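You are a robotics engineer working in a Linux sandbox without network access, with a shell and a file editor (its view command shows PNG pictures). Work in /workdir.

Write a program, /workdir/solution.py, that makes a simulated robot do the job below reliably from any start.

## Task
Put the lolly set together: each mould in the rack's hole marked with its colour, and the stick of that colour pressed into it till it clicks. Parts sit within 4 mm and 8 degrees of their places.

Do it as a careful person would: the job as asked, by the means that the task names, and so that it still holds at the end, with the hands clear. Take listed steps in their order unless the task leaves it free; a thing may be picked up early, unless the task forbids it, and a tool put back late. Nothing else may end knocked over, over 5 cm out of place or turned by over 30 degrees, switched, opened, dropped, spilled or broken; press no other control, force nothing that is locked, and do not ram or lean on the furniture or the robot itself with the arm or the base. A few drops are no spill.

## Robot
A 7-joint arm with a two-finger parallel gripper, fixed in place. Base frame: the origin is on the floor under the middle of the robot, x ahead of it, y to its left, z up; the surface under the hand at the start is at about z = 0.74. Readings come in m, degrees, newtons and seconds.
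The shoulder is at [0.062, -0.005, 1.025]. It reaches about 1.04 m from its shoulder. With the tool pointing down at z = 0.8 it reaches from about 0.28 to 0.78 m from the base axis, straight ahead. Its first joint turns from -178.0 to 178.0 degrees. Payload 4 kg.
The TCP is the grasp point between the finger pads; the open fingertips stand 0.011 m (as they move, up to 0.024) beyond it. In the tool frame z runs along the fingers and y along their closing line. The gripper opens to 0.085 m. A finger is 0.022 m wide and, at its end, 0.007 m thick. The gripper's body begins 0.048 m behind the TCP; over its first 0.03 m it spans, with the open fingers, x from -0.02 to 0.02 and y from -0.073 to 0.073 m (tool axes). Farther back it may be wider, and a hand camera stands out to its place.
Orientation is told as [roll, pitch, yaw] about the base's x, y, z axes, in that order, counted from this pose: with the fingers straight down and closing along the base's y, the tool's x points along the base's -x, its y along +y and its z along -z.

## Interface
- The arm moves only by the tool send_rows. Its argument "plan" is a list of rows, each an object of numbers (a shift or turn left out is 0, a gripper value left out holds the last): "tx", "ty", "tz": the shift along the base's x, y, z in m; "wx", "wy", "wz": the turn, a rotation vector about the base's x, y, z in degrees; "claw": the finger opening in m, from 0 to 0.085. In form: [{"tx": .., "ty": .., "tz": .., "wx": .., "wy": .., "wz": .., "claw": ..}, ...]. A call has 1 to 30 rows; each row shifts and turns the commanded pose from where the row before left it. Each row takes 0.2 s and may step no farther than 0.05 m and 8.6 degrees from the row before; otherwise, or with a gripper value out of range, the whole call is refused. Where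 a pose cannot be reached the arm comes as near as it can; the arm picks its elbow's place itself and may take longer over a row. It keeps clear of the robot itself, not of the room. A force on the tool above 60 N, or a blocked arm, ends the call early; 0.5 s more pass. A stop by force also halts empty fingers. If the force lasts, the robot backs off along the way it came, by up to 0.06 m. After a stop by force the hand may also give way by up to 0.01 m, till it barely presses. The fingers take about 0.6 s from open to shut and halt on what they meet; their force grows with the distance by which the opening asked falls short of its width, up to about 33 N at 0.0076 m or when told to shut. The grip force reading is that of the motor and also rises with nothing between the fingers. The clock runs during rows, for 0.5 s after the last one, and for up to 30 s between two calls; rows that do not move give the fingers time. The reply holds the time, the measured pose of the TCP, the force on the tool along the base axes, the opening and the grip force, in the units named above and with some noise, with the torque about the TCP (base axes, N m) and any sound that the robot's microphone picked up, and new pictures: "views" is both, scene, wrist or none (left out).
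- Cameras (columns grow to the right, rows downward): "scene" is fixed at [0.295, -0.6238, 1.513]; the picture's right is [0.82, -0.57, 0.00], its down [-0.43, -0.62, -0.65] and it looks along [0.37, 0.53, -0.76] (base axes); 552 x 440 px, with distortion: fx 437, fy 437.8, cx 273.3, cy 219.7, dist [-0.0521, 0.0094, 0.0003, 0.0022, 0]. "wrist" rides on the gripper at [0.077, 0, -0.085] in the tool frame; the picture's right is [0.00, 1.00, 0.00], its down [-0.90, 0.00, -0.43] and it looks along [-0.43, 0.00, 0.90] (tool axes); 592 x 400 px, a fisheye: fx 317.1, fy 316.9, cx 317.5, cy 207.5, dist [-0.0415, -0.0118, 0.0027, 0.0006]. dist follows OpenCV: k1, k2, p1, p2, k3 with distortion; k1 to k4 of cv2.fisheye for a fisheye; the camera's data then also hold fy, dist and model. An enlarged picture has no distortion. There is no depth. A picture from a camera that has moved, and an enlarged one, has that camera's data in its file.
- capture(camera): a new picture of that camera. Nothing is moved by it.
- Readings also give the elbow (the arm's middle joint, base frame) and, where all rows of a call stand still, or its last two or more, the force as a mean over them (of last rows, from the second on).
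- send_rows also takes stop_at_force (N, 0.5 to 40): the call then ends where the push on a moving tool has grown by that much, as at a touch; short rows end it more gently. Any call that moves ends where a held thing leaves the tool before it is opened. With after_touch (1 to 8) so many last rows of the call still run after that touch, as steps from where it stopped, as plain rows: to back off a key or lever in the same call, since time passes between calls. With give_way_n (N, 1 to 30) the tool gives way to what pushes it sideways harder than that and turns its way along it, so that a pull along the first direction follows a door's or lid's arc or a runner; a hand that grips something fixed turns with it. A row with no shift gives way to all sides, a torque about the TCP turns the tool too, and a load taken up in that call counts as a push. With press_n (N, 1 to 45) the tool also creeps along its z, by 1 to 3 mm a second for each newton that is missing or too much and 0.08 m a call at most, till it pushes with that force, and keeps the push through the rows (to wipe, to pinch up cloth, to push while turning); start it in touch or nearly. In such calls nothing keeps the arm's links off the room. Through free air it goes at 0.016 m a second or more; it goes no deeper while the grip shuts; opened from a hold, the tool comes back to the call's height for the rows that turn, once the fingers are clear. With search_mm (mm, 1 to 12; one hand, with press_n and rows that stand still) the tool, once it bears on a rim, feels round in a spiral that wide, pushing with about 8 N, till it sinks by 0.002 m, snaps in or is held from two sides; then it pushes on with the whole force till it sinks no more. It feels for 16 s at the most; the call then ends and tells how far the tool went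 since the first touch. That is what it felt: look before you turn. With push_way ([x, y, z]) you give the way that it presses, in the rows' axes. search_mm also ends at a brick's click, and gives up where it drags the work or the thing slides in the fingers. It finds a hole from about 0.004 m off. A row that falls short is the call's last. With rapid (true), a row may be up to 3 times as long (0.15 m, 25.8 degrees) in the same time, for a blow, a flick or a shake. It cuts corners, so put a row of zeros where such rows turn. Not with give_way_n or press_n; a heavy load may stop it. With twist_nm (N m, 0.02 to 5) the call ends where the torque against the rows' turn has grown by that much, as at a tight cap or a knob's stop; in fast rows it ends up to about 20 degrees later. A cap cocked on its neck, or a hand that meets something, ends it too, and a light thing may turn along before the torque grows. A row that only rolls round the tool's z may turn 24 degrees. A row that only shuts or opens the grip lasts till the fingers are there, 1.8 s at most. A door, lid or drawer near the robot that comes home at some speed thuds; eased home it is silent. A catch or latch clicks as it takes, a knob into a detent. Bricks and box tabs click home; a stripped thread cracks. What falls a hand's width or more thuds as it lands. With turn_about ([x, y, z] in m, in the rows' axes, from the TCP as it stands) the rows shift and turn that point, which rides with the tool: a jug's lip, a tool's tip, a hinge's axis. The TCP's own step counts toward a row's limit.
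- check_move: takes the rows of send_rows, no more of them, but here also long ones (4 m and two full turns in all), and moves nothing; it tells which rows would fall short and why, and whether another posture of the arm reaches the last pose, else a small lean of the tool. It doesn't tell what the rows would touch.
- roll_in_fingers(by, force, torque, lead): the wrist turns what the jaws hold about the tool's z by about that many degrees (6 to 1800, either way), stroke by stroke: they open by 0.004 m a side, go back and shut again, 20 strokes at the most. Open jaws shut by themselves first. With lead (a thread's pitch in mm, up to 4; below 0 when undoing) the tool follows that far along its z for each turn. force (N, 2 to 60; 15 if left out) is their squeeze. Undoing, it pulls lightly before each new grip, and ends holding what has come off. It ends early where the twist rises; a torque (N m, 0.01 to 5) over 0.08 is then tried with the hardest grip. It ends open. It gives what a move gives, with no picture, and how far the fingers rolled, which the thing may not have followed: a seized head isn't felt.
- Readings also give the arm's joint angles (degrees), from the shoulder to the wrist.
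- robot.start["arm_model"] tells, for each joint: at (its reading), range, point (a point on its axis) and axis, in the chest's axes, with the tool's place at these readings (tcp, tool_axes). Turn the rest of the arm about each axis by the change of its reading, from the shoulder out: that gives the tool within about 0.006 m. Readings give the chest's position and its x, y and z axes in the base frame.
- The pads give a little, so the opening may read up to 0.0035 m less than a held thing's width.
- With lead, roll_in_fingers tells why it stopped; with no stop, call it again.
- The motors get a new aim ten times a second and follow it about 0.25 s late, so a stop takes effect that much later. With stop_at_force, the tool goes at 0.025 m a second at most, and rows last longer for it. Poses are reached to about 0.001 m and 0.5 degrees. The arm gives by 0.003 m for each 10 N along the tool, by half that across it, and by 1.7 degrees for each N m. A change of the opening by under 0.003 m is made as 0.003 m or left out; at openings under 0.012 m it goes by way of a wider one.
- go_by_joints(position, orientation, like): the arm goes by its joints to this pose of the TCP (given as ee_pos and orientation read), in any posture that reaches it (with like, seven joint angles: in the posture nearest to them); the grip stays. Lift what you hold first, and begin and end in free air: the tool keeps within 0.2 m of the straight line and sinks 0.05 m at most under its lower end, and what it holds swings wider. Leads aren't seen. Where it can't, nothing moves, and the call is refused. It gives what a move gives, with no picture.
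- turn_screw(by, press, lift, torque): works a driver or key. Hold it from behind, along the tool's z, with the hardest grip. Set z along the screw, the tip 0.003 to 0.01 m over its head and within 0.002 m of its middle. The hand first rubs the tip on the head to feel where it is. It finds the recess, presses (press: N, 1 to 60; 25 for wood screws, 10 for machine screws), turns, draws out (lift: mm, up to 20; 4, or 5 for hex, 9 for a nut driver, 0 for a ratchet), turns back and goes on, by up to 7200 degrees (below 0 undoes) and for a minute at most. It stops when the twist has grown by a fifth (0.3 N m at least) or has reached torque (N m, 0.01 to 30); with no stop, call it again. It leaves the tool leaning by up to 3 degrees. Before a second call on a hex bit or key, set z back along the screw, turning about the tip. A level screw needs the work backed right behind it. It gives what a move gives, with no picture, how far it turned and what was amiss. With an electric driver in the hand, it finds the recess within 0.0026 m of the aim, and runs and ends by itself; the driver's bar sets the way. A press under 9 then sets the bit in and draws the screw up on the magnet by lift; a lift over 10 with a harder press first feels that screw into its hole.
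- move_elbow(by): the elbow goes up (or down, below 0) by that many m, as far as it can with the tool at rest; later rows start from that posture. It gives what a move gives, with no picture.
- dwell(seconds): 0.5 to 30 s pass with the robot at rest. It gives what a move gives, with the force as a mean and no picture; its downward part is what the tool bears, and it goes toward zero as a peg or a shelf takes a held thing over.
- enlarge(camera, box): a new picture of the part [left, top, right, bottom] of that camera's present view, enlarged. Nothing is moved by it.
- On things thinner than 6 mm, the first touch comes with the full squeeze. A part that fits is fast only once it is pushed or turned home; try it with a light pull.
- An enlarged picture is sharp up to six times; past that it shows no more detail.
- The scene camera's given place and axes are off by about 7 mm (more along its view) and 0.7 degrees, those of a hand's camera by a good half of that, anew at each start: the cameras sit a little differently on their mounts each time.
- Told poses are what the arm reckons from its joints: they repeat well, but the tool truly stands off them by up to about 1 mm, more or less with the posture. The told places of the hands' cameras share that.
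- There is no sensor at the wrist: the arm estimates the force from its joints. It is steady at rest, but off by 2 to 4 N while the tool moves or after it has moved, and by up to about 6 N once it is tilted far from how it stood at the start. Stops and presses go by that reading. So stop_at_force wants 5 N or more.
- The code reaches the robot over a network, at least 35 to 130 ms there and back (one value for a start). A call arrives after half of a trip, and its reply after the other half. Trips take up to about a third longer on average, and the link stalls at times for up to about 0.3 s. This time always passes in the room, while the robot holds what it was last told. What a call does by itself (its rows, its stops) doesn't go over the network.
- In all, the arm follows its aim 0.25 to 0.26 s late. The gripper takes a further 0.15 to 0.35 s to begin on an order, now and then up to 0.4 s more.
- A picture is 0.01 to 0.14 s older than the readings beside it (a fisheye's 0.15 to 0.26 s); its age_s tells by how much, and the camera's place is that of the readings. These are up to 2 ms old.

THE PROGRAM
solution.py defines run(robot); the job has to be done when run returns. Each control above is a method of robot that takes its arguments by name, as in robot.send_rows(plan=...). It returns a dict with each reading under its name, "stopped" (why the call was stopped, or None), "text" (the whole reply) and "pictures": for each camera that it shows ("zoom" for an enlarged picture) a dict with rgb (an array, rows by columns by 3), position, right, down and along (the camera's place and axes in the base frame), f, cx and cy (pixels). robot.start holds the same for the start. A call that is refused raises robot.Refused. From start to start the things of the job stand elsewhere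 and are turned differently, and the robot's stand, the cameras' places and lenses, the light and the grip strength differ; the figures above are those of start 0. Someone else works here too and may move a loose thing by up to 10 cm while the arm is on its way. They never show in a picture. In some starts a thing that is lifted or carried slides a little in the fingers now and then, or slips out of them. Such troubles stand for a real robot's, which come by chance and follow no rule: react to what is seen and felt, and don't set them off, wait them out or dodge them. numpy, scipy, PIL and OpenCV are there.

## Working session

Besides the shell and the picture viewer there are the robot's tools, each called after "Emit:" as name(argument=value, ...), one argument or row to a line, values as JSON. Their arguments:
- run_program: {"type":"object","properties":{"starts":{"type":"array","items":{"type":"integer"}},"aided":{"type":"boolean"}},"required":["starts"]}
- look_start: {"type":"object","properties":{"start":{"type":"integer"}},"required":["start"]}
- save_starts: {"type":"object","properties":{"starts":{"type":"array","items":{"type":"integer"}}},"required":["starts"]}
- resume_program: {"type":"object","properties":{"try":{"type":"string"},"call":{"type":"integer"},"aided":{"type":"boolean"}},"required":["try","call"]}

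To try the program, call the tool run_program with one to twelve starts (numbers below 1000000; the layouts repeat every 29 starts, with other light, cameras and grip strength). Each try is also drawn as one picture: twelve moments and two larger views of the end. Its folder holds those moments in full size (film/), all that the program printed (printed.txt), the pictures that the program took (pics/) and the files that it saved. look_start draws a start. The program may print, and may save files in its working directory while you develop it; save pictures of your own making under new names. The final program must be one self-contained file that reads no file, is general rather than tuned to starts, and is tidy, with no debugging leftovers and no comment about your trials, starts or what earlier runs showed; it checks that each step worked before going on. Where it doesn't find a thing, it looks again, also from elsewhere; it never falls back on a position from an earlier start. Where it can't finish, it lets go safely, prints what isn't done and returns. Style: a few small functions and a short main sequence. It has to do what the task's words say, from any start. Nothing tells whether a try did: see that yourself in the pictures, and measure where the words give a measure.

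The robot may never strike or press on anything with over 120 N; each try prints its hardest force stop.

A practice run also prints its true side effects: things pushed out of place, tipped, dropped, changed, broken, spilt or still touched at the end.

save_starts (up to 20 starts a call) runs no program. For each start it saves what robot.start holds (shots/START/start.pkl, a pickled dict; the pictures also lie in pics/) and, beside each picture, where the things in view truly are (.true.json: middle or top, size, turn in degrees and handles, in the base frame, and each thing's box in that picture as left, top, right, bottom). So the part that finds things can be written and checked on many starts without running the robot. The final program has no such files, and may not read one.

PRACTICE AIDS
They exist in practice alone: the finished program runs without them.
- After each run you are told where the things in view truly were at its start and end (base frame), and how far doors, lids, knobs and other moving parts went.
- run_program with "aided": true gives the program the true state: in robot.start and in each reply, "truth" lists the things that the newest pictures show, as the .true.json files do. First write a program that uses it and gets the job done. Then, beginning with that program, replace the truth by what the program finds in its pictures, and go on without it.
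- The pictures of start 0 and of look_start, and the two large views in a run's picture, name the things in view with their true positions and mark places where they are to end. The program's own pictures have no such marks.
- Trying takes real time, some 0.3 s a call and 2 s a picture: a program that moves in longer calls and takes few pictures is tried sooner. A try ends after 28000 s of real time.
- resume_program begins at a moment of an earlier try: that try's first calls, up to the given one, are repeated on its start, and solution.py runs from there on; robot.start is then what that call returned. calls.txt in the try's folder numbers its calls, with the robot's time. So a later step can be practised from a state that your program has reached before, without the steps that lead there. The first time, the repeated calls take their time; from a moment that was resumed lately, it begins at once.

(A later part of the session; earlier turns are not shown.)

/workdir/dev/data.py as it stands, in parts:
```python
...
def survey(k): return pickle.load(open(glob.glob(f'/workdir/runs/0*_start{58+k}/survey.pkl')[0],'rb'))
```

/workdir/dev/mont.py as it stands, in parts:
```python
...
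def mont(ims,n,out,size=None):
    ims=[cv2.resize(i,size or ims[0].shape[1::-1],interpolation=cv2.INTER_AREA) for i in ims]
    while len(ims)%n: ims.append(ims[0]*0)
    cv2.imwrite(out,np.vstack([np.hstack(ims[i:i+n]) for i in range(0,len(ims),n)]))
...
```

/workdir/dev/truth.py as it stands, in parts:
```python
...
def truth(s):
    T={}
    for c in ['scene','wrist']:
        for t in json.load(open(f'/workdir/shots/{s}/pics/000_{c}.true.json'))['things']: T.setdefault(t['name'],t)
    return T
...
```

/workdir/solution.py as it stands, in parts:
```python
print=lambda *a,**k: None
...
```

```bash
cd /workdir; ls; ls src dev; wc -l src/* dev/*.py; cat src/10_shapes.py src/15_hand.py src/20_views.py
```

```text
dev
pics
runs
shots
solution.py
src
start0
dev:
a.png
b.png
col.py
data.py
explore_lib.py
gview.py
kin.py
load.py
m0.png
m12.png
m18.png
m24.png
m6.png
mont.py
rect.py
t1.py
t2.py
truth.py

src:
10_shapes.py
15_hand.py
20_views.py
30_fixtures.py
   42 src/10_shapes.py
   29 src/15_hand.py
  102 src/20_views.py
  120 src/30_fixtures.py
   27 dev/col.py
    2 dev/data.py
   32 dev/explore_lib.py
   19 dev/gview.py
   37 dev/kin.py
   12 dev/load.py
    7 dev/mont.py
   16 dev/rect.py
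   11 dev/t1.py
   16 dev/t2.py
    7 dev/truth.py
  479 total
import numpy as np
import cv2
from scipy.optimize import least_squares
from scipy.spatial.transform import Rotation

COLOURS = ("yellow", "green", "orange", "pink", "purple")
UP = np.array([0.0, 0.0, 1.0])
TABLE = 0.74
WOOD = np.array([0.25, -0.35])  # the table's log(red / green) and log(blue / green)


def unit(v):
    return v / np.linalg.norm(v, axis=-1, keepdims=True)


def spin(rotvec):
    return Rotation.from_rotvec(rotvec).as_matrix()


def heading(angle):
    return np.stack([np.cos(angle), np.sin(angle), 0 * np.asarray(angle)], axis=-1)


def across(axis):
    """Two unit vectors at right angles to an axis; the first is level."""
    side = np.cross(UP, axis)
    side = unit(side) if np.linalg.norm(side) > 1e-6 else np.array([0.0, 1.0, 0.0])
    return side, np.cross(axis, side)


def ring_edges(centre, radius, count):
    normals = heading(np.arange(count) * 2 * np.pi / count)
    return np.hstack([centre + radius * normals, normals])


def frame_edges(centre, a, b, step):
    """Points and outward normals round the rectangle centre +- a +- b."""
    rows = []
    for out, along in ((a, b), (-a, b), (b, a), (-b, a)):
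        count = max(2, int(2 * np.linalg.norm(along) / step))
        rows += [np.r_[centre + out + t * along, unit(out)] for t in (np.arange(count) + 0.5) * 2 / count - 1]
    return np.array(rows)
def fingertip(opening):
    """How far the fingertips stand beyond the TCP."""
    return np.interp(opening, [0.0, 0.018, 0.045, 0.065, 0.085], [0.0245, 0.0245, 0.0222, 0.018, 0.011])


def balls_along(a, b, radius, spacing):
    count = int(np.linalg.norm(np.subtract(b, a)) / spacing) + 2
    return [[*p, radius] for p in np.linspace(a, b, count)]


def hand_balls(opening):
    """The hand as balls (x, y, z, radius) in the tool frame."""
    tip, pad = fingertip(opening), opening / 2
    elbow = [np.interp(opening, [0, 0.045, 0.085], v) for v in ([0.057, 0.064, 0.064], [-0.066, -0.078, -0.090])]
    finger = [[x, pad + y, tip, 0] for x in (-0.011, 0.011) for y in (0, 0.007)]
    for x in (-0.0075, -0.0025, 0.0025, 0.0075):
        finger += balls_along([x, pad + 0.0035, tip - 0.0035], [x, pad + 0.0035, tip - 0.036], 0.0035, 0.006)
    for x in (-0.005, 0.005):
        finger += balls_along([x, pad + 0.009, tip - 0.011], [x, pad + 0.009, tip - 0.036], 0.005, 0.008)
    for x in (-0.007, 0.007):
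        finger += balls_along([x, pad + 0.020, tip - 0.049], [x, *elbow], 0.0085, 0.011)
    for x in (-0.013, 0.013):
        finger += balls_along([x, pad + 0.007, tip - 0.045], [x, 0.013, -0.080], 0.0075, 0.011)
    body = [[x, y, -0.061, 0.013] for x in (-0.008, 0.008) for y in (-0.012, 0.012)]
    body += [[0, y, -0.087, 0.028] for y in (-0.017, 0.017)]
    body += balls_along([0, 0, -0.115], [0, 0, -0.31], 0.041, 0.025)
    body += [[0.082, 0, -0.102, 0.023], [0.055, 0, -0.115, 0.014], [-0.042, 0, -0.095, 0.022], [-0.042, 0, -0.113, 0.022]]
    body += balls_along([0.059, -0.03, -0.155], [0.059, 0.03, -0.155], 0.025, 0.02)
    return np.vstack([finger, np.array(finger) * [1, -1, 1, 1], body])
def chroma(rgb):
    log = np.log(rgb + 4.0)
    return np.stack([log[..., 0] - log[..., 1], log[..., 2] - log[..., 1]], axis=-1)


class Camera:
    """What is learnt of a camera: its shift and turn from its told place, and its colour cast."""

    def __init__(self, picture):
        self.mount = np.zeros(6)
        rgb = cv2.blur(picture["rgb"].astype(np.float32), (5, 5))
        tints = chroma(rgb[rgb.max(2) > 60])
        tints = tints[tints[:, 0] - tints[:, 1] > 0.3]
        wood = np.median(tints, axis=0)
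        for reach in (0.2, 0.1, 0.1):
            wood = np.median(tints[np.linalg.norm(tints - wood, axis=1) < reach], axis=0)
        self.cast = (wood - WOOD).astype(np.float32)


class View:
    """A picture and the geometry of its camera."""

    def __init__(self, picture, camera, hand=None):
        self.picture, self.camera = picture, camera
        self.told_axes = np.column_stack([picture[k] for k in ("right", "down", "along")])
        self.focal = np.array([picture["f"], picture.get("fy", picture["f"])])
        self.middle = np.array([picture["cx"], picture["cy"]])
        self.fisheye = picture.get("model") == "fisheye"
        self.dist = np.array(picture.get("dist", np.zeros(5)), float)
        self.rgb = cv2.GaussianBlur(picture["rgb"].astype(np.float32), (0, 0), 0.7)
        self.size = np.array(self.rgb.shape[1::-1])
        self.masks = colour_masks(self.rgb, camera.cast)
        self.open = np.zeros(self.rgb.shape[:2], np.float32)
        self.open[3:-3, 3:-3] = 1
        if self.fisheye:
            rows, cols = np.indices(self.open.shape)
            self.open[np.hypot(cols - self.middle[0], rows - self.middle[1]) > self.focal[0]] = 0
        if hand is not None:
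            self.hide_balls(hand)

    def hide_balls(self, balls):
        origin, axes = self.place()
        balls = balls[(balls[:, :3] - origin) @ axes[:, 2] > 0.03]
        radii = self.focal[0] * (balls[:, 3] + 0.003) / ((balls[:, :3] - origin) @ axes[:, 2])
        for pixel, radius in zip(self.project(balls[:, :3]), radii):
            cv2.circle(self.open, tuple(int(v) for v in pixel), int(radius), 0, -1)

    def place(self, mount=None):
        mount = self.camera.mount if mount is None else mount
        return self.picture["position"] + self.told_axes @ mount[:3], self.told_axes @ spin(mount[3:])

    def project(self, points, mount=None):
        origin, axes = self.place(mount)
        q = (points - origin) @ axes
        rho = np.hypot(q[..., 0], q[..., 1]) + 1e-12
        angle = np.minimum(np.arctan2(rho, q[..., 2]), 1.3)
        k = self.dist
        if self.fisheye:
            t = angle * angle
            xy = q[..., :2] * (angle * (1 + t * (k[0] + t * (k[1] + t * (k[2] + t * k[3])))) / rho)[..., None]
        else:
            t = np.tan(angle) ** 2
            xy = q[..., :2] * (np.tan(angle) * (1 + t * (k[0] + t * k[1])) / rho)[..., None]
        return xy * self.focal + self.middle

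    def rays(self, pixels):
        matrix = np.array([[self.focal[0], 0, self.middle[0]], [0, self.focal[1], self.middle[1]], [0, 0, 1]])
        undistort = cv2.fisheye.undistortPoints if self.fisheye else cv2.undistortPoints
        xy = undistort(np.asarray(pixels, float).reshape(-1, 1, 2), matrix, self.dist).reshape(-1, 2)
        return unit(np.c_[xy, np.ones(len(xy))]) @ self.place()[1].T

    def on_level(self, pixels, z):
        origin, rays = self.place()[0], self.rays(pixels)
        return origin + rays * ((z - origin[2]) / np.minimum(rays[:, 2:], -0.05))

    def sample(self, image, pixels):
        """The image's values at these pixels; zero outside the picture."""
        flat = pixels.reshape(-1, 2).astype(np.float32)
        padded = np.resize(flat, (-(-len(flat) // 1024), 1024, 2))
        values = cv2.remap(image, padded, None, cv2.INTER_LINEAR)
        return values.reshape(-1, *image.shape[2:])[:len(flat)].reshape(*pixels.shape[:-1], *image.shape[2:])


def colour_masks(rgb, cast):
    """For each colour an image that is 1 on that colour, 0 off it and a half on its outline."""
    red, blue = np.moveaxis(chroma(rgb) - cast, -1, 0)
    lit = (rgb.max(2) - 22) / 60
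    margins = {
        "yellow": ((-0.84 - blue) / 2.5, red + 0.04, 0.40 - red),
        "green": (-0.05 - red, (-0.42 - blue) / 2),
        "orange": (red - 0.42, (-0.2 - blue) / 2, (red - 0.5 * blue - 0.78) / 1.5),
        "pink": (red - 0.36, blue + 0.17, 0.8 * red - 0.25 - blue, red + blue - 0.27),
        "purple": ((red + blue - 0.37) / 2, blue - 0.8 * red + 0.25, red - 0.12),
    }
    return {c: cv2.morphologyEx(np.clip(0.5 + 3 * np.minimum.reduce([*m, lit]), 0, 1), cv2.MORPH_OPEN, np.ones((3, 3)))
            for c, m in margins.items()}


def blobs(mask, least):
    """The middles of a mask's patches of at least so many pixels."""
    _, _, stats, middles = cv2.connectedComponentsWithStats((mask > 0.5).astype(np.uint8))
    return middles[1:][stats[1:, cv2.CC_STAT_AREA] >= least]
```

```bash
cd /workdir; cat src/30_fixtures.py dev/load.py dev/data.py dev/truth.py dev/t2.py dev/kin.py dev/explore_lib.py dev/mont.py; cat solution.py
```

```text
class Fixture:
    """A thing that stands flat on the table: its visible edges, its solid boxes and its pose (x, y, turn)."""

    def __init__(self, edges, boxes, marks=None, face=UP):
        self.edges, self.boxes, self.marks, self.face, self.pose = np.vstack(edges), boxes, marks, face, None

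    def world(self, points, pose=None):
        x, y, turn = self.pose if pose is None else pose
        return points @ spin(turn * UP).T + [x, y, 0]


def make_rack():
    holes = np.array([[0.065 * i, 0.004, 0.784] for i in range(-2, 3)])
    labels = holes - [0, 0.0305, 0]
    edges = [ring_edges(h, 0.018, 28) for h in holes]
    edges += [frame_edges(c, np.array([0.0275, 0, 0]), np.array([0, 0.008, 0]), 0.005) for c in labels]
    marks = labels[:, None] + np.array([[u, v, 0] for u in (-0.024, 0, 0.024) for v in (-0.005, 0.005)])
    rack = Fixture(edges, [], marks)
    rack.holes, rack.labels = holes, labels
    return rack


def make_drainer():
    holes = np.array([[0.0775 * i, 0, 0.804] for i in range(-2, 3)])
    edges = [ring_edges(h, 0.009, 20) for h in holes]
    edges.append(frame_edges(holes[2], np.array([0.185, 0, 0]), np.array([0, 0.03, 0]), 0.008))
    drainer = Fixture(edges, [])
    drainer.holes = holes
    return drainer


def find_by_marks(fixture, views):
    """The pose at which the fixture's five coloured marks fall best on their colours, and the share that do."""
    turns = np.radians(np.arange(0, 360, 2.0))
    turned = np.einsum("tij,cmj->tcmi", spin(turns[:, None] * UP), fixture.marks)
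    best, most = None, 0.0
    for view in views:
        for i, colour in enumerate(COLOURS):
            seen = blobs(cv2.dilate(view.masks[colour], np.ones((3, 3))), 20)
            for spot in view.on_level(seen, fixture.marks[i, :, 2].mean()) if len(seen) else []:
                origins = (spot - turned[:, i].mean(1)) * [1, 1, 0]
                pixels = view.project(origins[:, None, None] + turned)
                share = np.mean([view.sample(view.masks[c], pixels[:, k]).mean(1) for k, c in enumerate(COLOURS)], 0)
                if share.max() > most:
                    most, best = share.max(), np.r_[origins[share.argmax(), :2], turns[share.argmax()]]
    return best, most


def find_by_edges(fixture, views, middle, cell=0.002, half=220):
    """The pose near `middle` at which the edges seen at the height of the fixture's top match its own best."""
    steps = np.arange(-half, half + 1) * cell
    grid = np.stack([*np.meshgrid(steps + middle[0], steps + middle[1]), np.full((len(steps),) * 2, fixture.edges[0, 2])], -1)
    field, count = np.zeros((*grid.shape[:2], 2), np.float32), np.full(grid.shape[:2], 1.0, np.float32)
    for view in views:
        pixels = view.project(grid)
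        usable = cv2.erode(view.sample(view.open, pixels), np.ones((5, 5)))
        top = np.log(view.sample(view.rgb, pixels).sum(2) + 30)
        slope = cv2.Sobel(top, -1, 1, 0) + 1j * cv2.Sobel(top, -1, 0, 1)
        doubled = usable * slope ** 2 / (np.abs(slope) ** 2 + 0.15 ** 2)
        field += np.dstack([doubled.real, doubled.imag])
        count += usable
    field = cv2.GaussianBlur(field / count[..., None], (0, 0), 0.8)
    best, most, reach = None, -np.inf, int(np.abs(fixture.edges[:, :2]).max() / cell) + 6
    for turn in np.radians(np.arange(0, 180, 1.5)):
        cells = np.round(fixture.world(fixture.edges[:, :3], (0, 0, turn))[:, :2] / cell).astype(int) + reach
        angle = 2 * (np.arctan2(fixture.edges[:, 4], fixture.edges[:, 3]) + turn)
        pattern = np.zeros((2 * reach + 1, 2 * reach + 1, 2), np.float32)
        pattern[cells[:, 1], cells[:, 0]] = np.c_[np.cos(angle), np.sin(angle)] / len(cells)
        _, score, _, (col, row) = cv2.minMaxLoc(cv2.matchTemplate(field, pattern, cv2.TM_CCORR))
        if score > most:
            most, best = score, np.r_[grid[row + reach, col + reach, :2], turn]
    return best, most


def match_edges(fixture, view, reach):
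    """Pair the fixture's edge points with edges in the picture, which may lie up to `reach` m off as a whole."""
    points = fixture.world(fixture.edges[:, :3])
    tangents = np.cross(fixture.edges[:, 3:], fixture.face) @ spin(fixture.pose[2] * UP).T
    pixels = view.project(points)
    normals = unit(view.project(points + 1e-4 * tangents) - pixels + 1e-12) @ [[0, 1], [-1, 0]]
    keep = view.sample(view.open, pixels) > 0.99
    if keep.sum() < 30:
        return None
    pixels, normals = pixels[keep], normals[keep]
    scale = view.focal[0] / np.linalg.norm(points[keep] - view.place()[0], axis=1).mean()

    def contrast(at):
        return np.linalg.norm(view.sample(view.rgb, at + 0.7 * normals) - view.sample(view.rgb, at - 0.7 * normals), axis=-1)

    line = np.arange(-reach, reach + 1e-9, 0.001) * scale
    shifts = np.stack(np.meshgrid(line, line), -1).reshape(-1, 1, 2)
    pixels = pixels + shifts[np.sqrt(np.minimum(contrast(pixels + shifts), 40)).sum(1).argmax()]
    offsets = np.linspace(-1, 1, 25) * max(2.0, 0.0015 * scale)
    profile = contrast(pixels + offsets[:, None, None] * normals)
    peak = profile.argmax(0)
    good = (profile.max(0) > 7) & (peak > 0) & (peak < len(offsets) - 1)
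    found = pixels + offsets[peak, None] * normals
    return view, np.flatnonzero(keep)[good], found[good], normals[good] / scale, keep.sum()


def fit_fixtures(fixtures, views, camera=None, reaches=(0.008, 0.003, 0.001)):
    """Refine the fixtures' poses, and the camera's mount if one is given. Gives each one's share of edges met."""
    def misses(x, pairs):
        mount = x[-6:] if camera else None
        return [np.sum((view.project(fixtures[i].world(fixtures[i].edges[which, :3], x[3 * i:3 * i + 3]), mount) - found) * normals, 1)
                for i, (view, which, found, normals, _) in pairs]

    for reach in reaches:
        pairs = [(i, m) for i, f in enumerate(fixtures) for v in views if (m := match_edges(f, v, reach))]
        start = np.concatenate([f.pose for f in fixtures] + ([camera.mount] if camera else []))
        x = least_squares(lambda x: np.concatenate(misses(x, pairs) + [0.02 * (x - start)]), start,
                          loss="cauchy" if reach < 0.005 else "soft_l1", f_scale=0.0005, x_scale=0.001, max_nfev=15).x
        for i, fixture in enumerate(fixtures):
            fixture.pose = x[3 * i:3 * i + 3]
        if camera:
            camera.mount = x[-6:]
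    met = np.zeros((len(fixtures), 2))
    for (i, pair), miss in zip(pairs, misses(x, pairs)):
        met[i] += np.sum(np.abs(miss) < 0.0008), pair[-1]
    return met[:, 0] / np.maximum(met[:, 1], 1)
import sys,glob,time; sys.path.insert(0,'/workdir/dev')
from data import *; from mont import mont
for f in sorted(glob.glob('/workdir/src/*.py')): exec(compile(open(f).read(),f,'exec'))
np.set_printoptions(precision=2,suppress=True,linewidth=200)
def reading_pose(r): return np.array(r['ee_pos']), Rotation.from_euler('xyz',r['orientation'],degrees=True).as_matrix()@np.diag([-1.,1,-1])
def survey_views(d,zoom=False):
    cam=Camera(d['start']['pictures']['wrist']); V=[]
    for v in d['views']:
        p,R=reading_pose(v['reading']); b=hand_balls(0.085); b=np.c_[p+b[:,:3]@R.T,b[:,3]]
        V.append(View(v['pic'],cam,b))
        if zoom and 'zoom' in v: V.append(View(v['zoom'],cam,b))
    return cam,V
import glob,pickle,numpy as np
def survey(k): return pickle.load(open(glob.glob(f'/workdir/runs/0*_start{58+k}/survey.pkl')[0],'rb'))
import json,pickle
def truth(s):
    T={}
    for c in ['scene','wrist']:
        for t in json.load(open(f'/workdir/shots/{s}/pics/000_{c}.true.json'))['things']: T.setdefault(t['name'],t)
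    return T
def start(s): return pickle.load(open(f'/workdir/shots/{s}/start.pkl','rb'))
from load import *
def one(k):
    d=survey(k); T=d['truth']; t0=time.time()
    sc=d['start']['pictures']['scene']; S=View(sc,Camera(sc))
    rack,dr=make_rack(),make_drainer()
    ps,ss=find_by_marks(rack,[S]); cam,V=survey_views(d); t1=time.time()
    rack.pose,s1=find_by_marks(rack,V); m0=fit_fixtures([rack],V,cam); c0=cam.mount.copy(); t2=time.time()
    dr.pose,s2=find_by_edges(dr,V,rack.pose[:2]*0.85); t3=time.time()
    m=fit_fixtures([rack,dr],V,cam); t4=time.time()
    def err(p,n): return np.r_[(p[:2]-T[n]['centre'][:2])*1e3,(np.degrees(p[2])-T[n]['yaw']+90)%180-90]
    r=(spin(-rack.pose[2]*UP)@np.r_[err(rack.pose,'lolly rack')[:2],0])[:2]
    return f"{k} sc {ss:.2f} {err(ps,'lolly rack').round(0)} s {s1:.2f} {s2:.2f} met {m} rack {r.round(1)} dr {err(dr.pose,'stick drainer').round(1)} mount {(cam.mount[:3]*1e3).round(1)} {np.degrees(cam.mount[3:])} d {((cam.mount-c0)[:3]*1e3).round(1)} t {np.diff([t0,t1,t2,t3,t4]).round(1)}"
if __name__=='__main__':
    from multiprocessing import Pool
    cv2.setNumThreads(1)
    for l in Pool(2).imap(one,range(29)): print(l)
SHOULDER=np.array([0.06,0,1.0248]); UPPER,FORE,HAND=0.4208,0.3143,0.3095
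LOW=np.array([-175,-126,-175,2,-175,-117,-175.]); HIGH=np.array([175,126,175,145,175,117,175.])
def rz(a): return Rot.from_rotvec(np.outer(a,[0,0,1])).as_matrix()
def ry(a): return Rot.from_rotvec(np.outer(a,[0,1,0])).as_matrix()
def postures(p,R,swivel=np.radians(np.arange(-60,61,5.))):
    W=p-HAND*R[:,2]; v=W-SHOULDER; d=np.linalg.norm(v); v=v/d
    c=(d*d-UPPER**2-FORE**2)/(2*UPPER*FORE)
    if abs(c)>=1: return np.zeros((0,7)),np.zeros(0)
    along=(d*d+UPPER**2-FORE**2)/(2*d); rad=np.sqrt(UPPER**2-along**2)
    up=np.array([0,0,1.])-v*v[2]; up/=np.linalg.norm(up); side=np.cross(v,up)
    E=along*v+rad*(np.outer(np.cos(swivel),up)+np.outer(np.sin(swivel),side))
    e=E/UPPER; f=(d*v-E)/FORE; out=[]
    for s in (1,-1):
        q1=np.arctan2(s*e[:,1],s*e[:,0]); q2=s*np.arccos(e[:,2]); A=rz(q1)@ry(q2)
        g=np.einsum('nji,nj->ni',A,f); q3=-np.arctan2(g[:,1],g[:,0]); q4=np.full(len(e),np.arccos(c))
        M=(A@rz(-q3)@ry(q4)).transpose(0,2,1)@R@np.diag([-1.,-1,1])
        for t in (1,-1):
            q5=-np.arctan2(t*M[:,1,2],t*M[:,0,2]); q6=t*np.arccos(np.clip(M[:,2,2],-1,1)); q7=-np.arctan2(t*M[:,2,1],-t*M[:,2,0])
            out.append(np.degrees(np.c_[q1,q2,q3,q4,q5,q6,q7]))
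    return np.vstack(out),np.tile(np.degrees(swivel),4)
def best(p,R,q0):
    Q,sw=postures(np.array(p),R)
    m=np.minimum(Q-LOW,HIGH-Q).min(1)
    cost=np.abs(sw)*0.5+np.maximum(25-m,0)*5+0.1*np.abs(Q-q0).max(1)+(m<0)*1e3
    return Q[np.argmin(cost)]
def go(a,p,R):
    q=best(p,R,np.array(a.r['joint angles'])); t=a.r['time_s']; q0=a.r['joint angles']
    o=Rot.from_matrix(R@R0).as_euler('xyz',degrees=True)
    a.r=a.robot.go_by_joints(position=[float(x) for x in p],orientation=[float(x) for x in o],like=[float(x) for x in q])
    print('go',np.round(p,4),np.round(o,1),'like',np.round(q,0),'->',a.r['ee_pos'],a.r['orientation'],a.r['joint angles'],a.r['stopped'],a.r['wrist_force'],round(a.r['time_s']-t,1))
def frame(z,x):
    z=np.array(z,float);z/=np.linalg.norm(z);x=np.array(x,float);x=x-z*(x@z);x/=np.linalg.norm(x);return np.c_[x,np.cross(z,x),z]
def tool(yaw,tilt=0):
    # camera side points along yaw; tilt>0 leans the fingers toward the camera side
    h=np.array([np.cos(np.radians(yaw)),np.sin(np.radians(yaw)),0]);t=np.radians(tilt)
    return frame(np.sin(t)*h-[0,0,np.cos(t)],np.cos(t)*h+[0,0,np.sin(t)])
def clipbox(b,w,h): return [max(0,b[0]),max(0,b[1]),min(w,b[2]),min(h,b[3])]
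import numpy as np, pickle
from scipy.spatial.transform import Rotation as Rot
R0=np.diag([-1.,1,-1])
def pose(r): return np.array(r['ee_pos']), Rot.from_euler('xyz',r['orientation'],degrees=True).as_matrix()@R0
def ori(roll,pitch,yaw): return Rot.from_euler('xyz',[roll,pitch,yaw],degrees=True).as_matrix()@R0
class A:
    def __init__(s,robot): s.robot=robot; s.r=robot.start; s.n=0
    def rows(s,p,R,step=0.04,ang=8):
        p0,Ra=pose(s.r); d=np.array(p)-p0; w=np.degrees(Rot.from_matrix(R@Ra.T).as_rotvec())
        n=int(max(1,np.ceil(np.linalg.norm(d)/step),np.ceil(np.linalg.norm(w)/ang)))
        return [dict(zip(['tx','ty','tz','wx','wy','wz'],map(float,np.r_[d,w]/n))) for _ in range(n)]
    def move(s,p,R,step=0.04,ang=8,**kw):
        rows=s.rows(p,R,step,ang)
        for i in range(0,len(rows),30):
            s.r=s.robot.send_rows(plan=rows[i:i+30],**kw)
        print('move',np.round(p,4),'->',s.r['ee_pos'],s.r['orientation'],s.r['stopped'],s.r['wrist_force'],s.r['gripper_width'],s.r['joint angles'],s.r['time_s'])
        return s.r
    def claw(s,w):
        s.r=s.robot.send_rows(plan=[{'claw':w}]); print('claw',w,s.r['gripper_width'],s.r['gripper_force'],s.r['wrist_force'],s.r['time_s']); return s.r
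    def save(s,r,name):
        pickle.dump(r,open(f'{name}.pkl','wb'))
    def cap(s,cam,name):
        r=s.robot.capture(camera=cam); s.save(r,name); return r
    def zoom(s,cam,box,name):
        r=s.robot.enlarge(camera=cam,box=[int(b) for b in box]); s.save(r,name); return r
def proj(c,P):
    import cv2
    d=np.array(P)-c['position']; q=np.array([d@c['right'],d@c['down'],d@c['along']])
    K=np.array([[c['f'],0,c['cx']],[0,c.get('fy',c['f']),c['cy']],[0,0,1]])
    if c.get('model')=='fisheye': return cv2.fisheye.projectPoints(q.reshape(1,1,3),np.zeros(3),np.zeros(3),K,np.array(c['dist']))[0].ravel()
    return cv2.projectPoints(q.reshape(1,1,3),np.zeros(3),np.zeros(3),K,np.array(c.get('dist',np.zeros(5))))[0].ravel()
def box(uv,h): return [uv[0]-h,uv[1]-h*0.75,uv[0]+h,uv[1]+h*0.75]
import sys,cv2,numpy as np,pickle
def mont(ims,n,out,size=None):
    ims=[cv2.resize(i,size or ims[0].shape[1::-1],interpolation=cv2.INTER_AREA) for i in ims]
    while len(ims)%n: ims.append(ims[0]*0)
    cv2.imwrite(out,np.vstack([np.hstack(ims[i:i+n]) for i in range(0,len(ims),n)]))
if __name__=='__main__':
    mont([cv2.imread(f) for f in sys.argv[3:]],int(sys.argv[2]),sys.argv[1])
print=lambda *a,**k: None
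import numpy as np, pickle
from scipy.spatial.transform import Rotation as Rot
R0=np.diag([-1.,1,-1])
def pose(r): return np.array(r['ee_pos']), Rot.from_euler('xyz',r['orientation'],degrees=True).as_matrix()@R0
def ori(roll,pitch,yaw): return Rot.from_euler('xyz',[roll,pitch,yaw],degrees=True).as_matrix()@R0
class A:
    def __init__(s,robot): s.robot=robot; s.r=robot.start; s.n=0
    def rows(s,p,R,step=0.04,ang=8):
        p0,Ra=pose(s.r); d=np.array(p)-p0; w=np.degrees(Rot.from_matrix(R@Ra.T).as_rotvec())
        n=int(max(1,np.ceil(np.linalg.norm(d)/step),np.ceil(np.linalg.norm(w)/ang)))
        return [dict(zip(['tx','ty','tz','wx','wy','wz'],map(float,np.r_[d,w]/n))) for _ in range(n)]
    def move(s,p,R,step=0.04,ang=8,**kw):
        rows=s.rows(p,R,step,ang)
        for i in range(0,len(rows),30):
            s.r=s.robot.send_rows(plan=rows[i:i+30],**kw)
        print('move',np.round(p,4),'->',s.r['ee_pos'],s.r['orientation'],s.r['stopped'],s.r['wrist_force'],s.r['gripper_width'],s.r['joint angles'],s.r['time_s'])
        return s.r
    def claw(s,w):
        s.r=s.robot.send_rows(plan=[{'claw':w}]); print('claw',w,s.r['gripper_width'],s.r['gripper_force'],s.r['wrist_force'],s.r['time_s']); return s.r
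    def save(s,r,name):
        pickle.dump(r,open(f'{name}.pkl','wb'))
    def cap(s,cam,name):
        r=s.robot.capture(camera=cam); s.save(r,name); return r
    def zoom(s,cam,box,name):
        r=s.robot.enlarge(camera=cam,box=[int(b) for b in box]); s.save(r,name); return r
def proj(c,P):
    import cv2
    d=np.array(P)-c['position']; q=np.array([d@c['right'],d@c['down'],d@c['along']])
    K=np.array([[c['f'],0,c['cx']],[0,c.get('fy',c['f']),c['cy']],[0,0,1]])
    if c.get('model')=='fisheye': return cv2.fisheye.projectPoints(q.reshape(1,1,3),np.zeros(3),np.zeros(3),K,np.array(c['dist']))[0].ravel()
    return cv2.projectPoints(q.reshape(1,1,3),np.zeros(3),np.zeros(3),K,np.array(c.get('dist',np.zeros(5))))[0].ravel()
def box(uv,h): return [uv[0]-h,uv[1]-h*0.75,uv[0]+h,uv[1]+h*0.75]
SHOULDER=np.array([0.06,0,1.0248]); UPPER,FORE,HAND=0.4208,0.3143,0.3095
LOW=np.array([-175,-126,-175,2,-175,-117,-175.]); HIGH=np.array([175,126,175,145,175,117,175.])
def rz(a): return Rot.from_rotvec(np.outer(a,[0,0,1])).as_matrix()
def ry(a): return Rot.from_rotvec(np.outer(a,[0,1,0])).as_matrix()
def postures(p,R,swivel=np.radians(np.arange(-60,61,5.))):
    W=p-HAND*R[:,2]; v=W-SHOULDER; d=np.linalg.norm(v); v=v/d
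    c=(d*d-UPPER**2-FORE**2)/(2*UPPER*FORE)
    if abs(c)>=1: return np.zeros((0,7)),np.zeros(0)
    along=(d*d+UPPER**2-FORE**2)/(2*d); rad=np.sqrt(UPPER**2-along**2)
    up=np.array([0,0,1.])-v*v[2]; up/=np.linalg.norm(up); side=np.cross(v,up)
    E=along*v+rad*(np.outer(np.cos(swivel),up)+np.outer(np.sin(swivel),side))
    e=E/UPPER; f=(d*v-E)/FORE; out=[]
    for s in (1,-1):
        q1=np.arctan2(s*e[:,1],s*e[:,0]); q2=s*np.arccos(e[:,2]); A=rz(q1)@ry(q2)
        g=np.einsum('nji,nj->ni',A,f); q3=-np.arctan2(g[:,1],g[:,0]); q4=np.full(len(e),np.arccos(c))
        M=(A@rz(-q3)@ry(q4)).transpose(0,2,1)@R@np.diag([-1.,-1,1])
        for t in (1,-1):
            q5=-np.arctan2(t*M[:,1,2],t*M[:,0,2]); q6=t*np.arccos(np.clip(M[:,2,2],-1,1)); q7=-np.arctan2(t*M[:,2,1],-t*M[:,2,0])
            out.append(np.degrees(np.c_[q1,q2,q3,q4,q5,q6,q7]))
    return np.vstack(out),np.tile(np.degrees(swivel),4)
def best(p,R,q0):
    Q,sw=postures(np.array(p),R)
    m=np.minimum(Q-LOW,HIGH-Q).min(1)
    cost=np.abs(sw)*0.5+np.maximum(25-m,0)*5+0.1*np.abs(Q-q0).max(1)+(m<0)*1e3
    return Q[np.argmin(cost)]
def go(a,p,R):
    q=best(p,R,np.array(a.r['joint angles'])); t=a.r['time_s']; q0=a.r['joint angles']
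    o=Rot.from_matrix(R@R0).as_euler('xyz',degrees=True)
    a.r=a.robot.go_by_joints(position=[float(x) for x in p],orientation=[float(x) for x in o],like=[float(x) for x in q])
    print('go',np.round(p,4),np.round(o,1),'like',np.round(q,0),'->',a.r['ee_pos'],a.r['orientation'],a.r['joint angles'],a.r['stopped'],a.r['wrist_force'],round(a.r['time_s']-t,1))
def frame(z,x):
    z=np.array(z,float);z/=np.linalg.norm(z);x=np.array(x,float);x=x-z*(x@z);x/=np.linalg.norm(x);return np.c_[x,np.cross(z,x),z]
def tool(yaw,tilt=0):
    # camera side points along yaw; tilt>0 leans the fingers toward the camera side
    h=np.array([np.cos(np.radians(yaw)),np.sin(np.radians(yaw)),0]);t=np.radians(tilt)
    return frame(np.sin(t)*h-[0,0,np.cos(t)],np.cos(t)*h+[0,0,np.sin(t)])
def clipbox(b,w,h): return [max(0,b[0]),max(0,b[1]),min(w,b[2]),min(h,b[3])]
import time
def polar(az,r,z): return np.array([0.06+r*np.cos(np.radians(az)),r*np.sin(np.radians(az)),z])
def run(robot):
    t0=time.time()
    a=A(robot); T={t['name']:t for t in robot.start['truth']}
    c=T['lolly rack']['centre']; az=np.degrees(np.arctan2(c[1],c[0]-0.06)); rr=min(np.hypot(c[0]-0.06,c[1]),0.62)
    out=dict(start=robot.start,views=[],truth=T)
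    P=[(polar(az+d,0.40,1.03),tool(az+d,25)) for d in (-35,0,35)]+[(polar(az+d,0.6,1.02),tool(az+d,10)) for d in (33,0,-33)]+[(polar(az,rr-0.03,0.98),tool(az+d,0)) for d in (-80,80)]
    for k,(p,R) in enumerate(P):
        go(a,p,R); t1=time.time()
        a.r=robot.dwell(seconds=0.5)
        r=robot.capture(camera='wrist'); t2=time.time()
        v=dict(pic=r['pictures']['wrist'],reading={k:v for k,v in a.r.items() if k!='pictures'})
        for t in r.get('truth',[]): T.setdefault(t['name'],t)
        if k in (4,6,7): v['zoom']=robot.enlarge(camera='wrist',box=[150,0,485,300])['pictures']['zoom']
        out['views'].append(v); print('real',t1-t0,t2-t1)
    pickle.dump(out,open('survey.pkl','wb')); print('total',time.time()-t0)
```

View /workdir/start0/pics/000_scene.png

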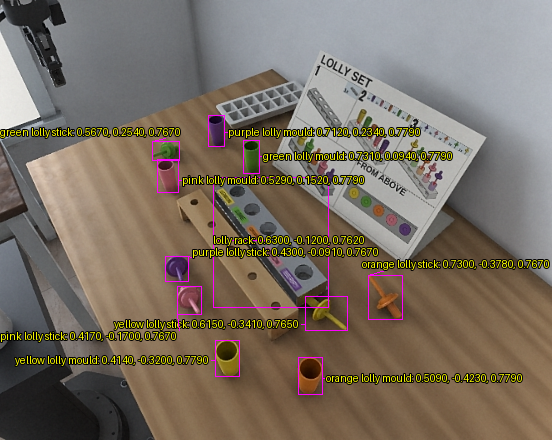

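```bash
cd /workdir; python3 -c "
import sys; sys.path.insert(0,'dev')
from truth import *
for s in (0,8):
  for k,v in truth(s).items(): print(v)
"; ls runs | tail -50 | tr '\n' ' '
```

```text
{'name': 'lolly rack', 'centre': [0.63, -0.12, 0.762], 'size': [0.344, 0.078, 0.044], 'yaw': -92.0, 'tilt': 0, 'foot_top_z': [0.74, 0.784], 'box': [213, 177, 328, 307]}
{'name': 'yellow lolly mould', 'centre': [0.414, -0.32, 0.779], 'size': [0.039, 0.039, 0.078], 'yaw': -123.0, 'tilt': 0, 'foot_top_z': [0.74, 0.818], 'box': [215, 340, 239, 376]}
{'name': 'green lolly mould', 'centre': [0.731, 0.094, 0.779], 'size': [0.039, 0.039, 0.078], 'yaw': -59.0, 'tilt': 0, 'foot_top_z': [0.74, 0.818], 'box': [243, 140, 259, 173]}
{'name': 'orange lolly mould', 'centre': [0.509, -0.423, 0.779], 'size': [0.039, 0.039, 0.078], 'yaw': 30.0, 'tilt': 0, 'foot_top_z': [0.74, 0.818], 'box': [298, 357, 322, 394]}
{'name': 'pink lolly mould', 'centre': [0.529, 0.152, 0.779], 'size': [0.039, 0.039, 0.078], 'yaw': -110.0, 'tilt': 0, 'foot_top_z': [0.74, 0.818], 'box': [157, 159, 178, 192]}
{'name': 'purple lolly mould', 'centre': [0.712, 0.234, 0.779], 'size': [0.039, 0.039, 0.078], 'yaw': 4.0, 'tilt': 0, 'foot_top_z': [0.74, 0.818], 'box': [208, 115, 224, 146]}
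{'name': 'yellow lolly stick', 'centre': [0.615, -0.341, 0.765], 'size': [0.047, 0.047, 0.098], 'yaw': 99.0, 'tilt': 96, 'foot_top_z': [0.736, 0.793], 'box': [305, 296, 347, 330]}
{'name': 'green lolly stick', 'centre': [0.567, 0.254, 0.767], 'size': [0.047, 0.047, 0.098], 'yaw': -39.0, 'tilt': 115, 'foot_top_z': [0.716, 0.818], 'box': [152, 141, 179, 160]}
{'name': 'orange lolly stick', 'centre': [0.73, -0.378, 0.767], 'size': [0.047, 0.047, 0.098], 'yaw': -30.0, 'tilt': 115, 'foot_top_z': [0.717, 0.817], 'box': [368, 275, 402, 319]}
{'name': 'pink lolly stick', 'centre': [0.417, -0.17, 0.767], 'size': [0.047, 0.047, 0.098], 'yaw': 155.0, 'tilt': 115, 'foot_top_z': [0.716, 0.818], 'box': [177, 286, 201, 314]}
{'name': 'purple lolly stick', 'centre': [0.43, -0.091, 0.767], 'size': [0.047, 0.047, 0.098], 'yaw': 145.0, 'tilt': 115, 'foot_top_z': [0.716, 0.818], 'box': [165, 256, 188, 281]}
{'name': 'lolly rack', 'centre': [0.724, 0.064, 0.762], 'size': [0.344, 0.078, 0.044], 'yaw': 95.0, 'tilt': 0, 'foot_top_z': [0.74, 0.784], 'box': [175, 172, 249, 275]}
{'name': 'yellow lolly mould', 'centre': [0.412, 0.027, 0.779], 'size': [0.039, 0.039, 0.078], 'yaw': -9.0, 'tilt': 0, 'foot_top_z': [0.74, 0.818], 'box': [328, 217, 345, 250]}
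{'name': 'green lolly mould', 'centre': [0.426, 0.268, 0.779], 'size': [0.039, 0.039, 0.078], 'yaw': 46.0, 'tilt': 0, 'foot_top_z': [0.74, 0.818], 'box': [292, 285, 310, 320]}
{'name': 'orange lolly mould', 'centre': [0.446, 0.143, 0.779], 'size': [0.039, 0.039, 0.078], 'yaw': 135.0, 'tilt': 0, 'foot_top_z': [0.74, 0.818], 'box': [301, 245, 318, 278]}
{'name': 'pink lolly mould', 'centre': [0.565, 0.349, 0.779], 'size': [0.039, 0.039, 0.078], 'yaw': -1.0, 'tilt': 0, 'foot_top_z': [0.74, 0.818], 'box': [216, 294, 235, 330]}
{'name': 'purple lolly mould', 'centre': [0.426, 0.417, 0.779], 'size': [0.039, 0.039, 0.078], 'yaw': -95.0, 'tilt': 0, 'foot_top_z': [0.74, 0.818], 'box': [267, 338, 287, 374]}
{'name': 'yellow lolly stick', 'centre': [0.601, -0.153, 0.767], 'size': [0.047, 0.047, 0.098], 'yaw': 180.0, 'tilt': 115, 'foot_top_z': [0.717, 0.817], 'box': [274, 172, 301, 184]}
{'name': 'green lolly stick', 'centre': [0.522, 0.221, 0.767], 'size': [0.047, 0.047, 0.098], 'yaw': -138.0, 'tilt': 115, 'foot_top_z': [0.716, 0.818], 'box': [257, 269, 277, 290]}
{'name': 'orange lolly stick', 'centre': [0.54, -0.127, 0.767], 'size': [0.047, 0.047, 0.098], 'yaw': 39.0, 'tilt': 115, 'foot_top_z': [0.717, 0.817], 'box': [298, 175, 312, 207]}
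{'name': 'pink lolly stick', 'centre': [0.586, 0.079, 0.801], 'size': [0.047, 0.047, 0.098], 'yaw': -90.0, 'tilt': 0, 'foot_top_z': [0.752, 0.85], 'box': [253, 208, 272, 228]}
{'name': 'purple lolly stick', 'centre': [0.682, 0.422, 0.767], 'size': [0.047, 0.047, 0.098], 'yaw': 120.0, 'tilt': 115, 'foot_top_z': [0.716, 0.818], 'box': [143, 312, 182, 344]}
{'name': 'stick drainer', 'centre': [0.586, 0.079, 0.772], 'size': [0.37, 0.06, 0.064], 'yaw': -90.0, 'tilt': 0, 'foot_top_z': [0.74, 0.804], 'box': [220, 178, 298, 298]}
002_start1 004_start0 005_start0 006_start0 007_start58 007_start59 007_start60 007_start61 008_start62 008_start63 008_start64 008_start65 008_start66 008_start67 008_start68 008_start69 008_start70 008_start71 008_start72 008_start73 009_start74 009_start75 009_start76 009_start77 009_start78 009_start79 009_start80 009_start81 009_start82 009_start83 009_start84 009_start85 010_start86 
```

```bash
cd /workdir; cat > dev/z.py <<'E'
from load import *
ims=[]
for k in (0,2,5,8):
    d=survey(k)
    for i in (4,6): ims.append(d['views'][i]['zoom']['rgb'][...,::-1])
print(ims[0].shape)
mont(ims,3,'dev/a.png',(600,540))
E
cd dev && python3 z.py; ls; mv dev/a.png a.png 2>/dev/null; cd ..; PYTHONPATH=dev python3 dev/z.py
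```

```text
(592, 592, 3)
a.png
b.png
col.py
data.py
explore_lib.py
gview.py
kin.py
load.py
m0.png
m12.png
m18.png
m24.png
m6.png
mont.py
rect.py
t1.py
t2.py
truth.py
z.pyTraceback (most recent call last):
  File "/workdir/dev/z.py", line 1, in <module>
    from load import *
  File "/workdir/dev/load.py", line 2, in <module>
    from data import *; from mont import mont
                        ^^^^^^^^^^^^^^^^^^^^^
  File "/workdir/dev/mont.py", line 1, in <module>
    import sys,cv2,numpy as np,pickle
ModuleNotFoundError: No module named 'cv2'
```

```bash
cd /workdir; echo $PYTHONPATH; python3 dev/z.py
```

```text
(592, 592, 3)
```

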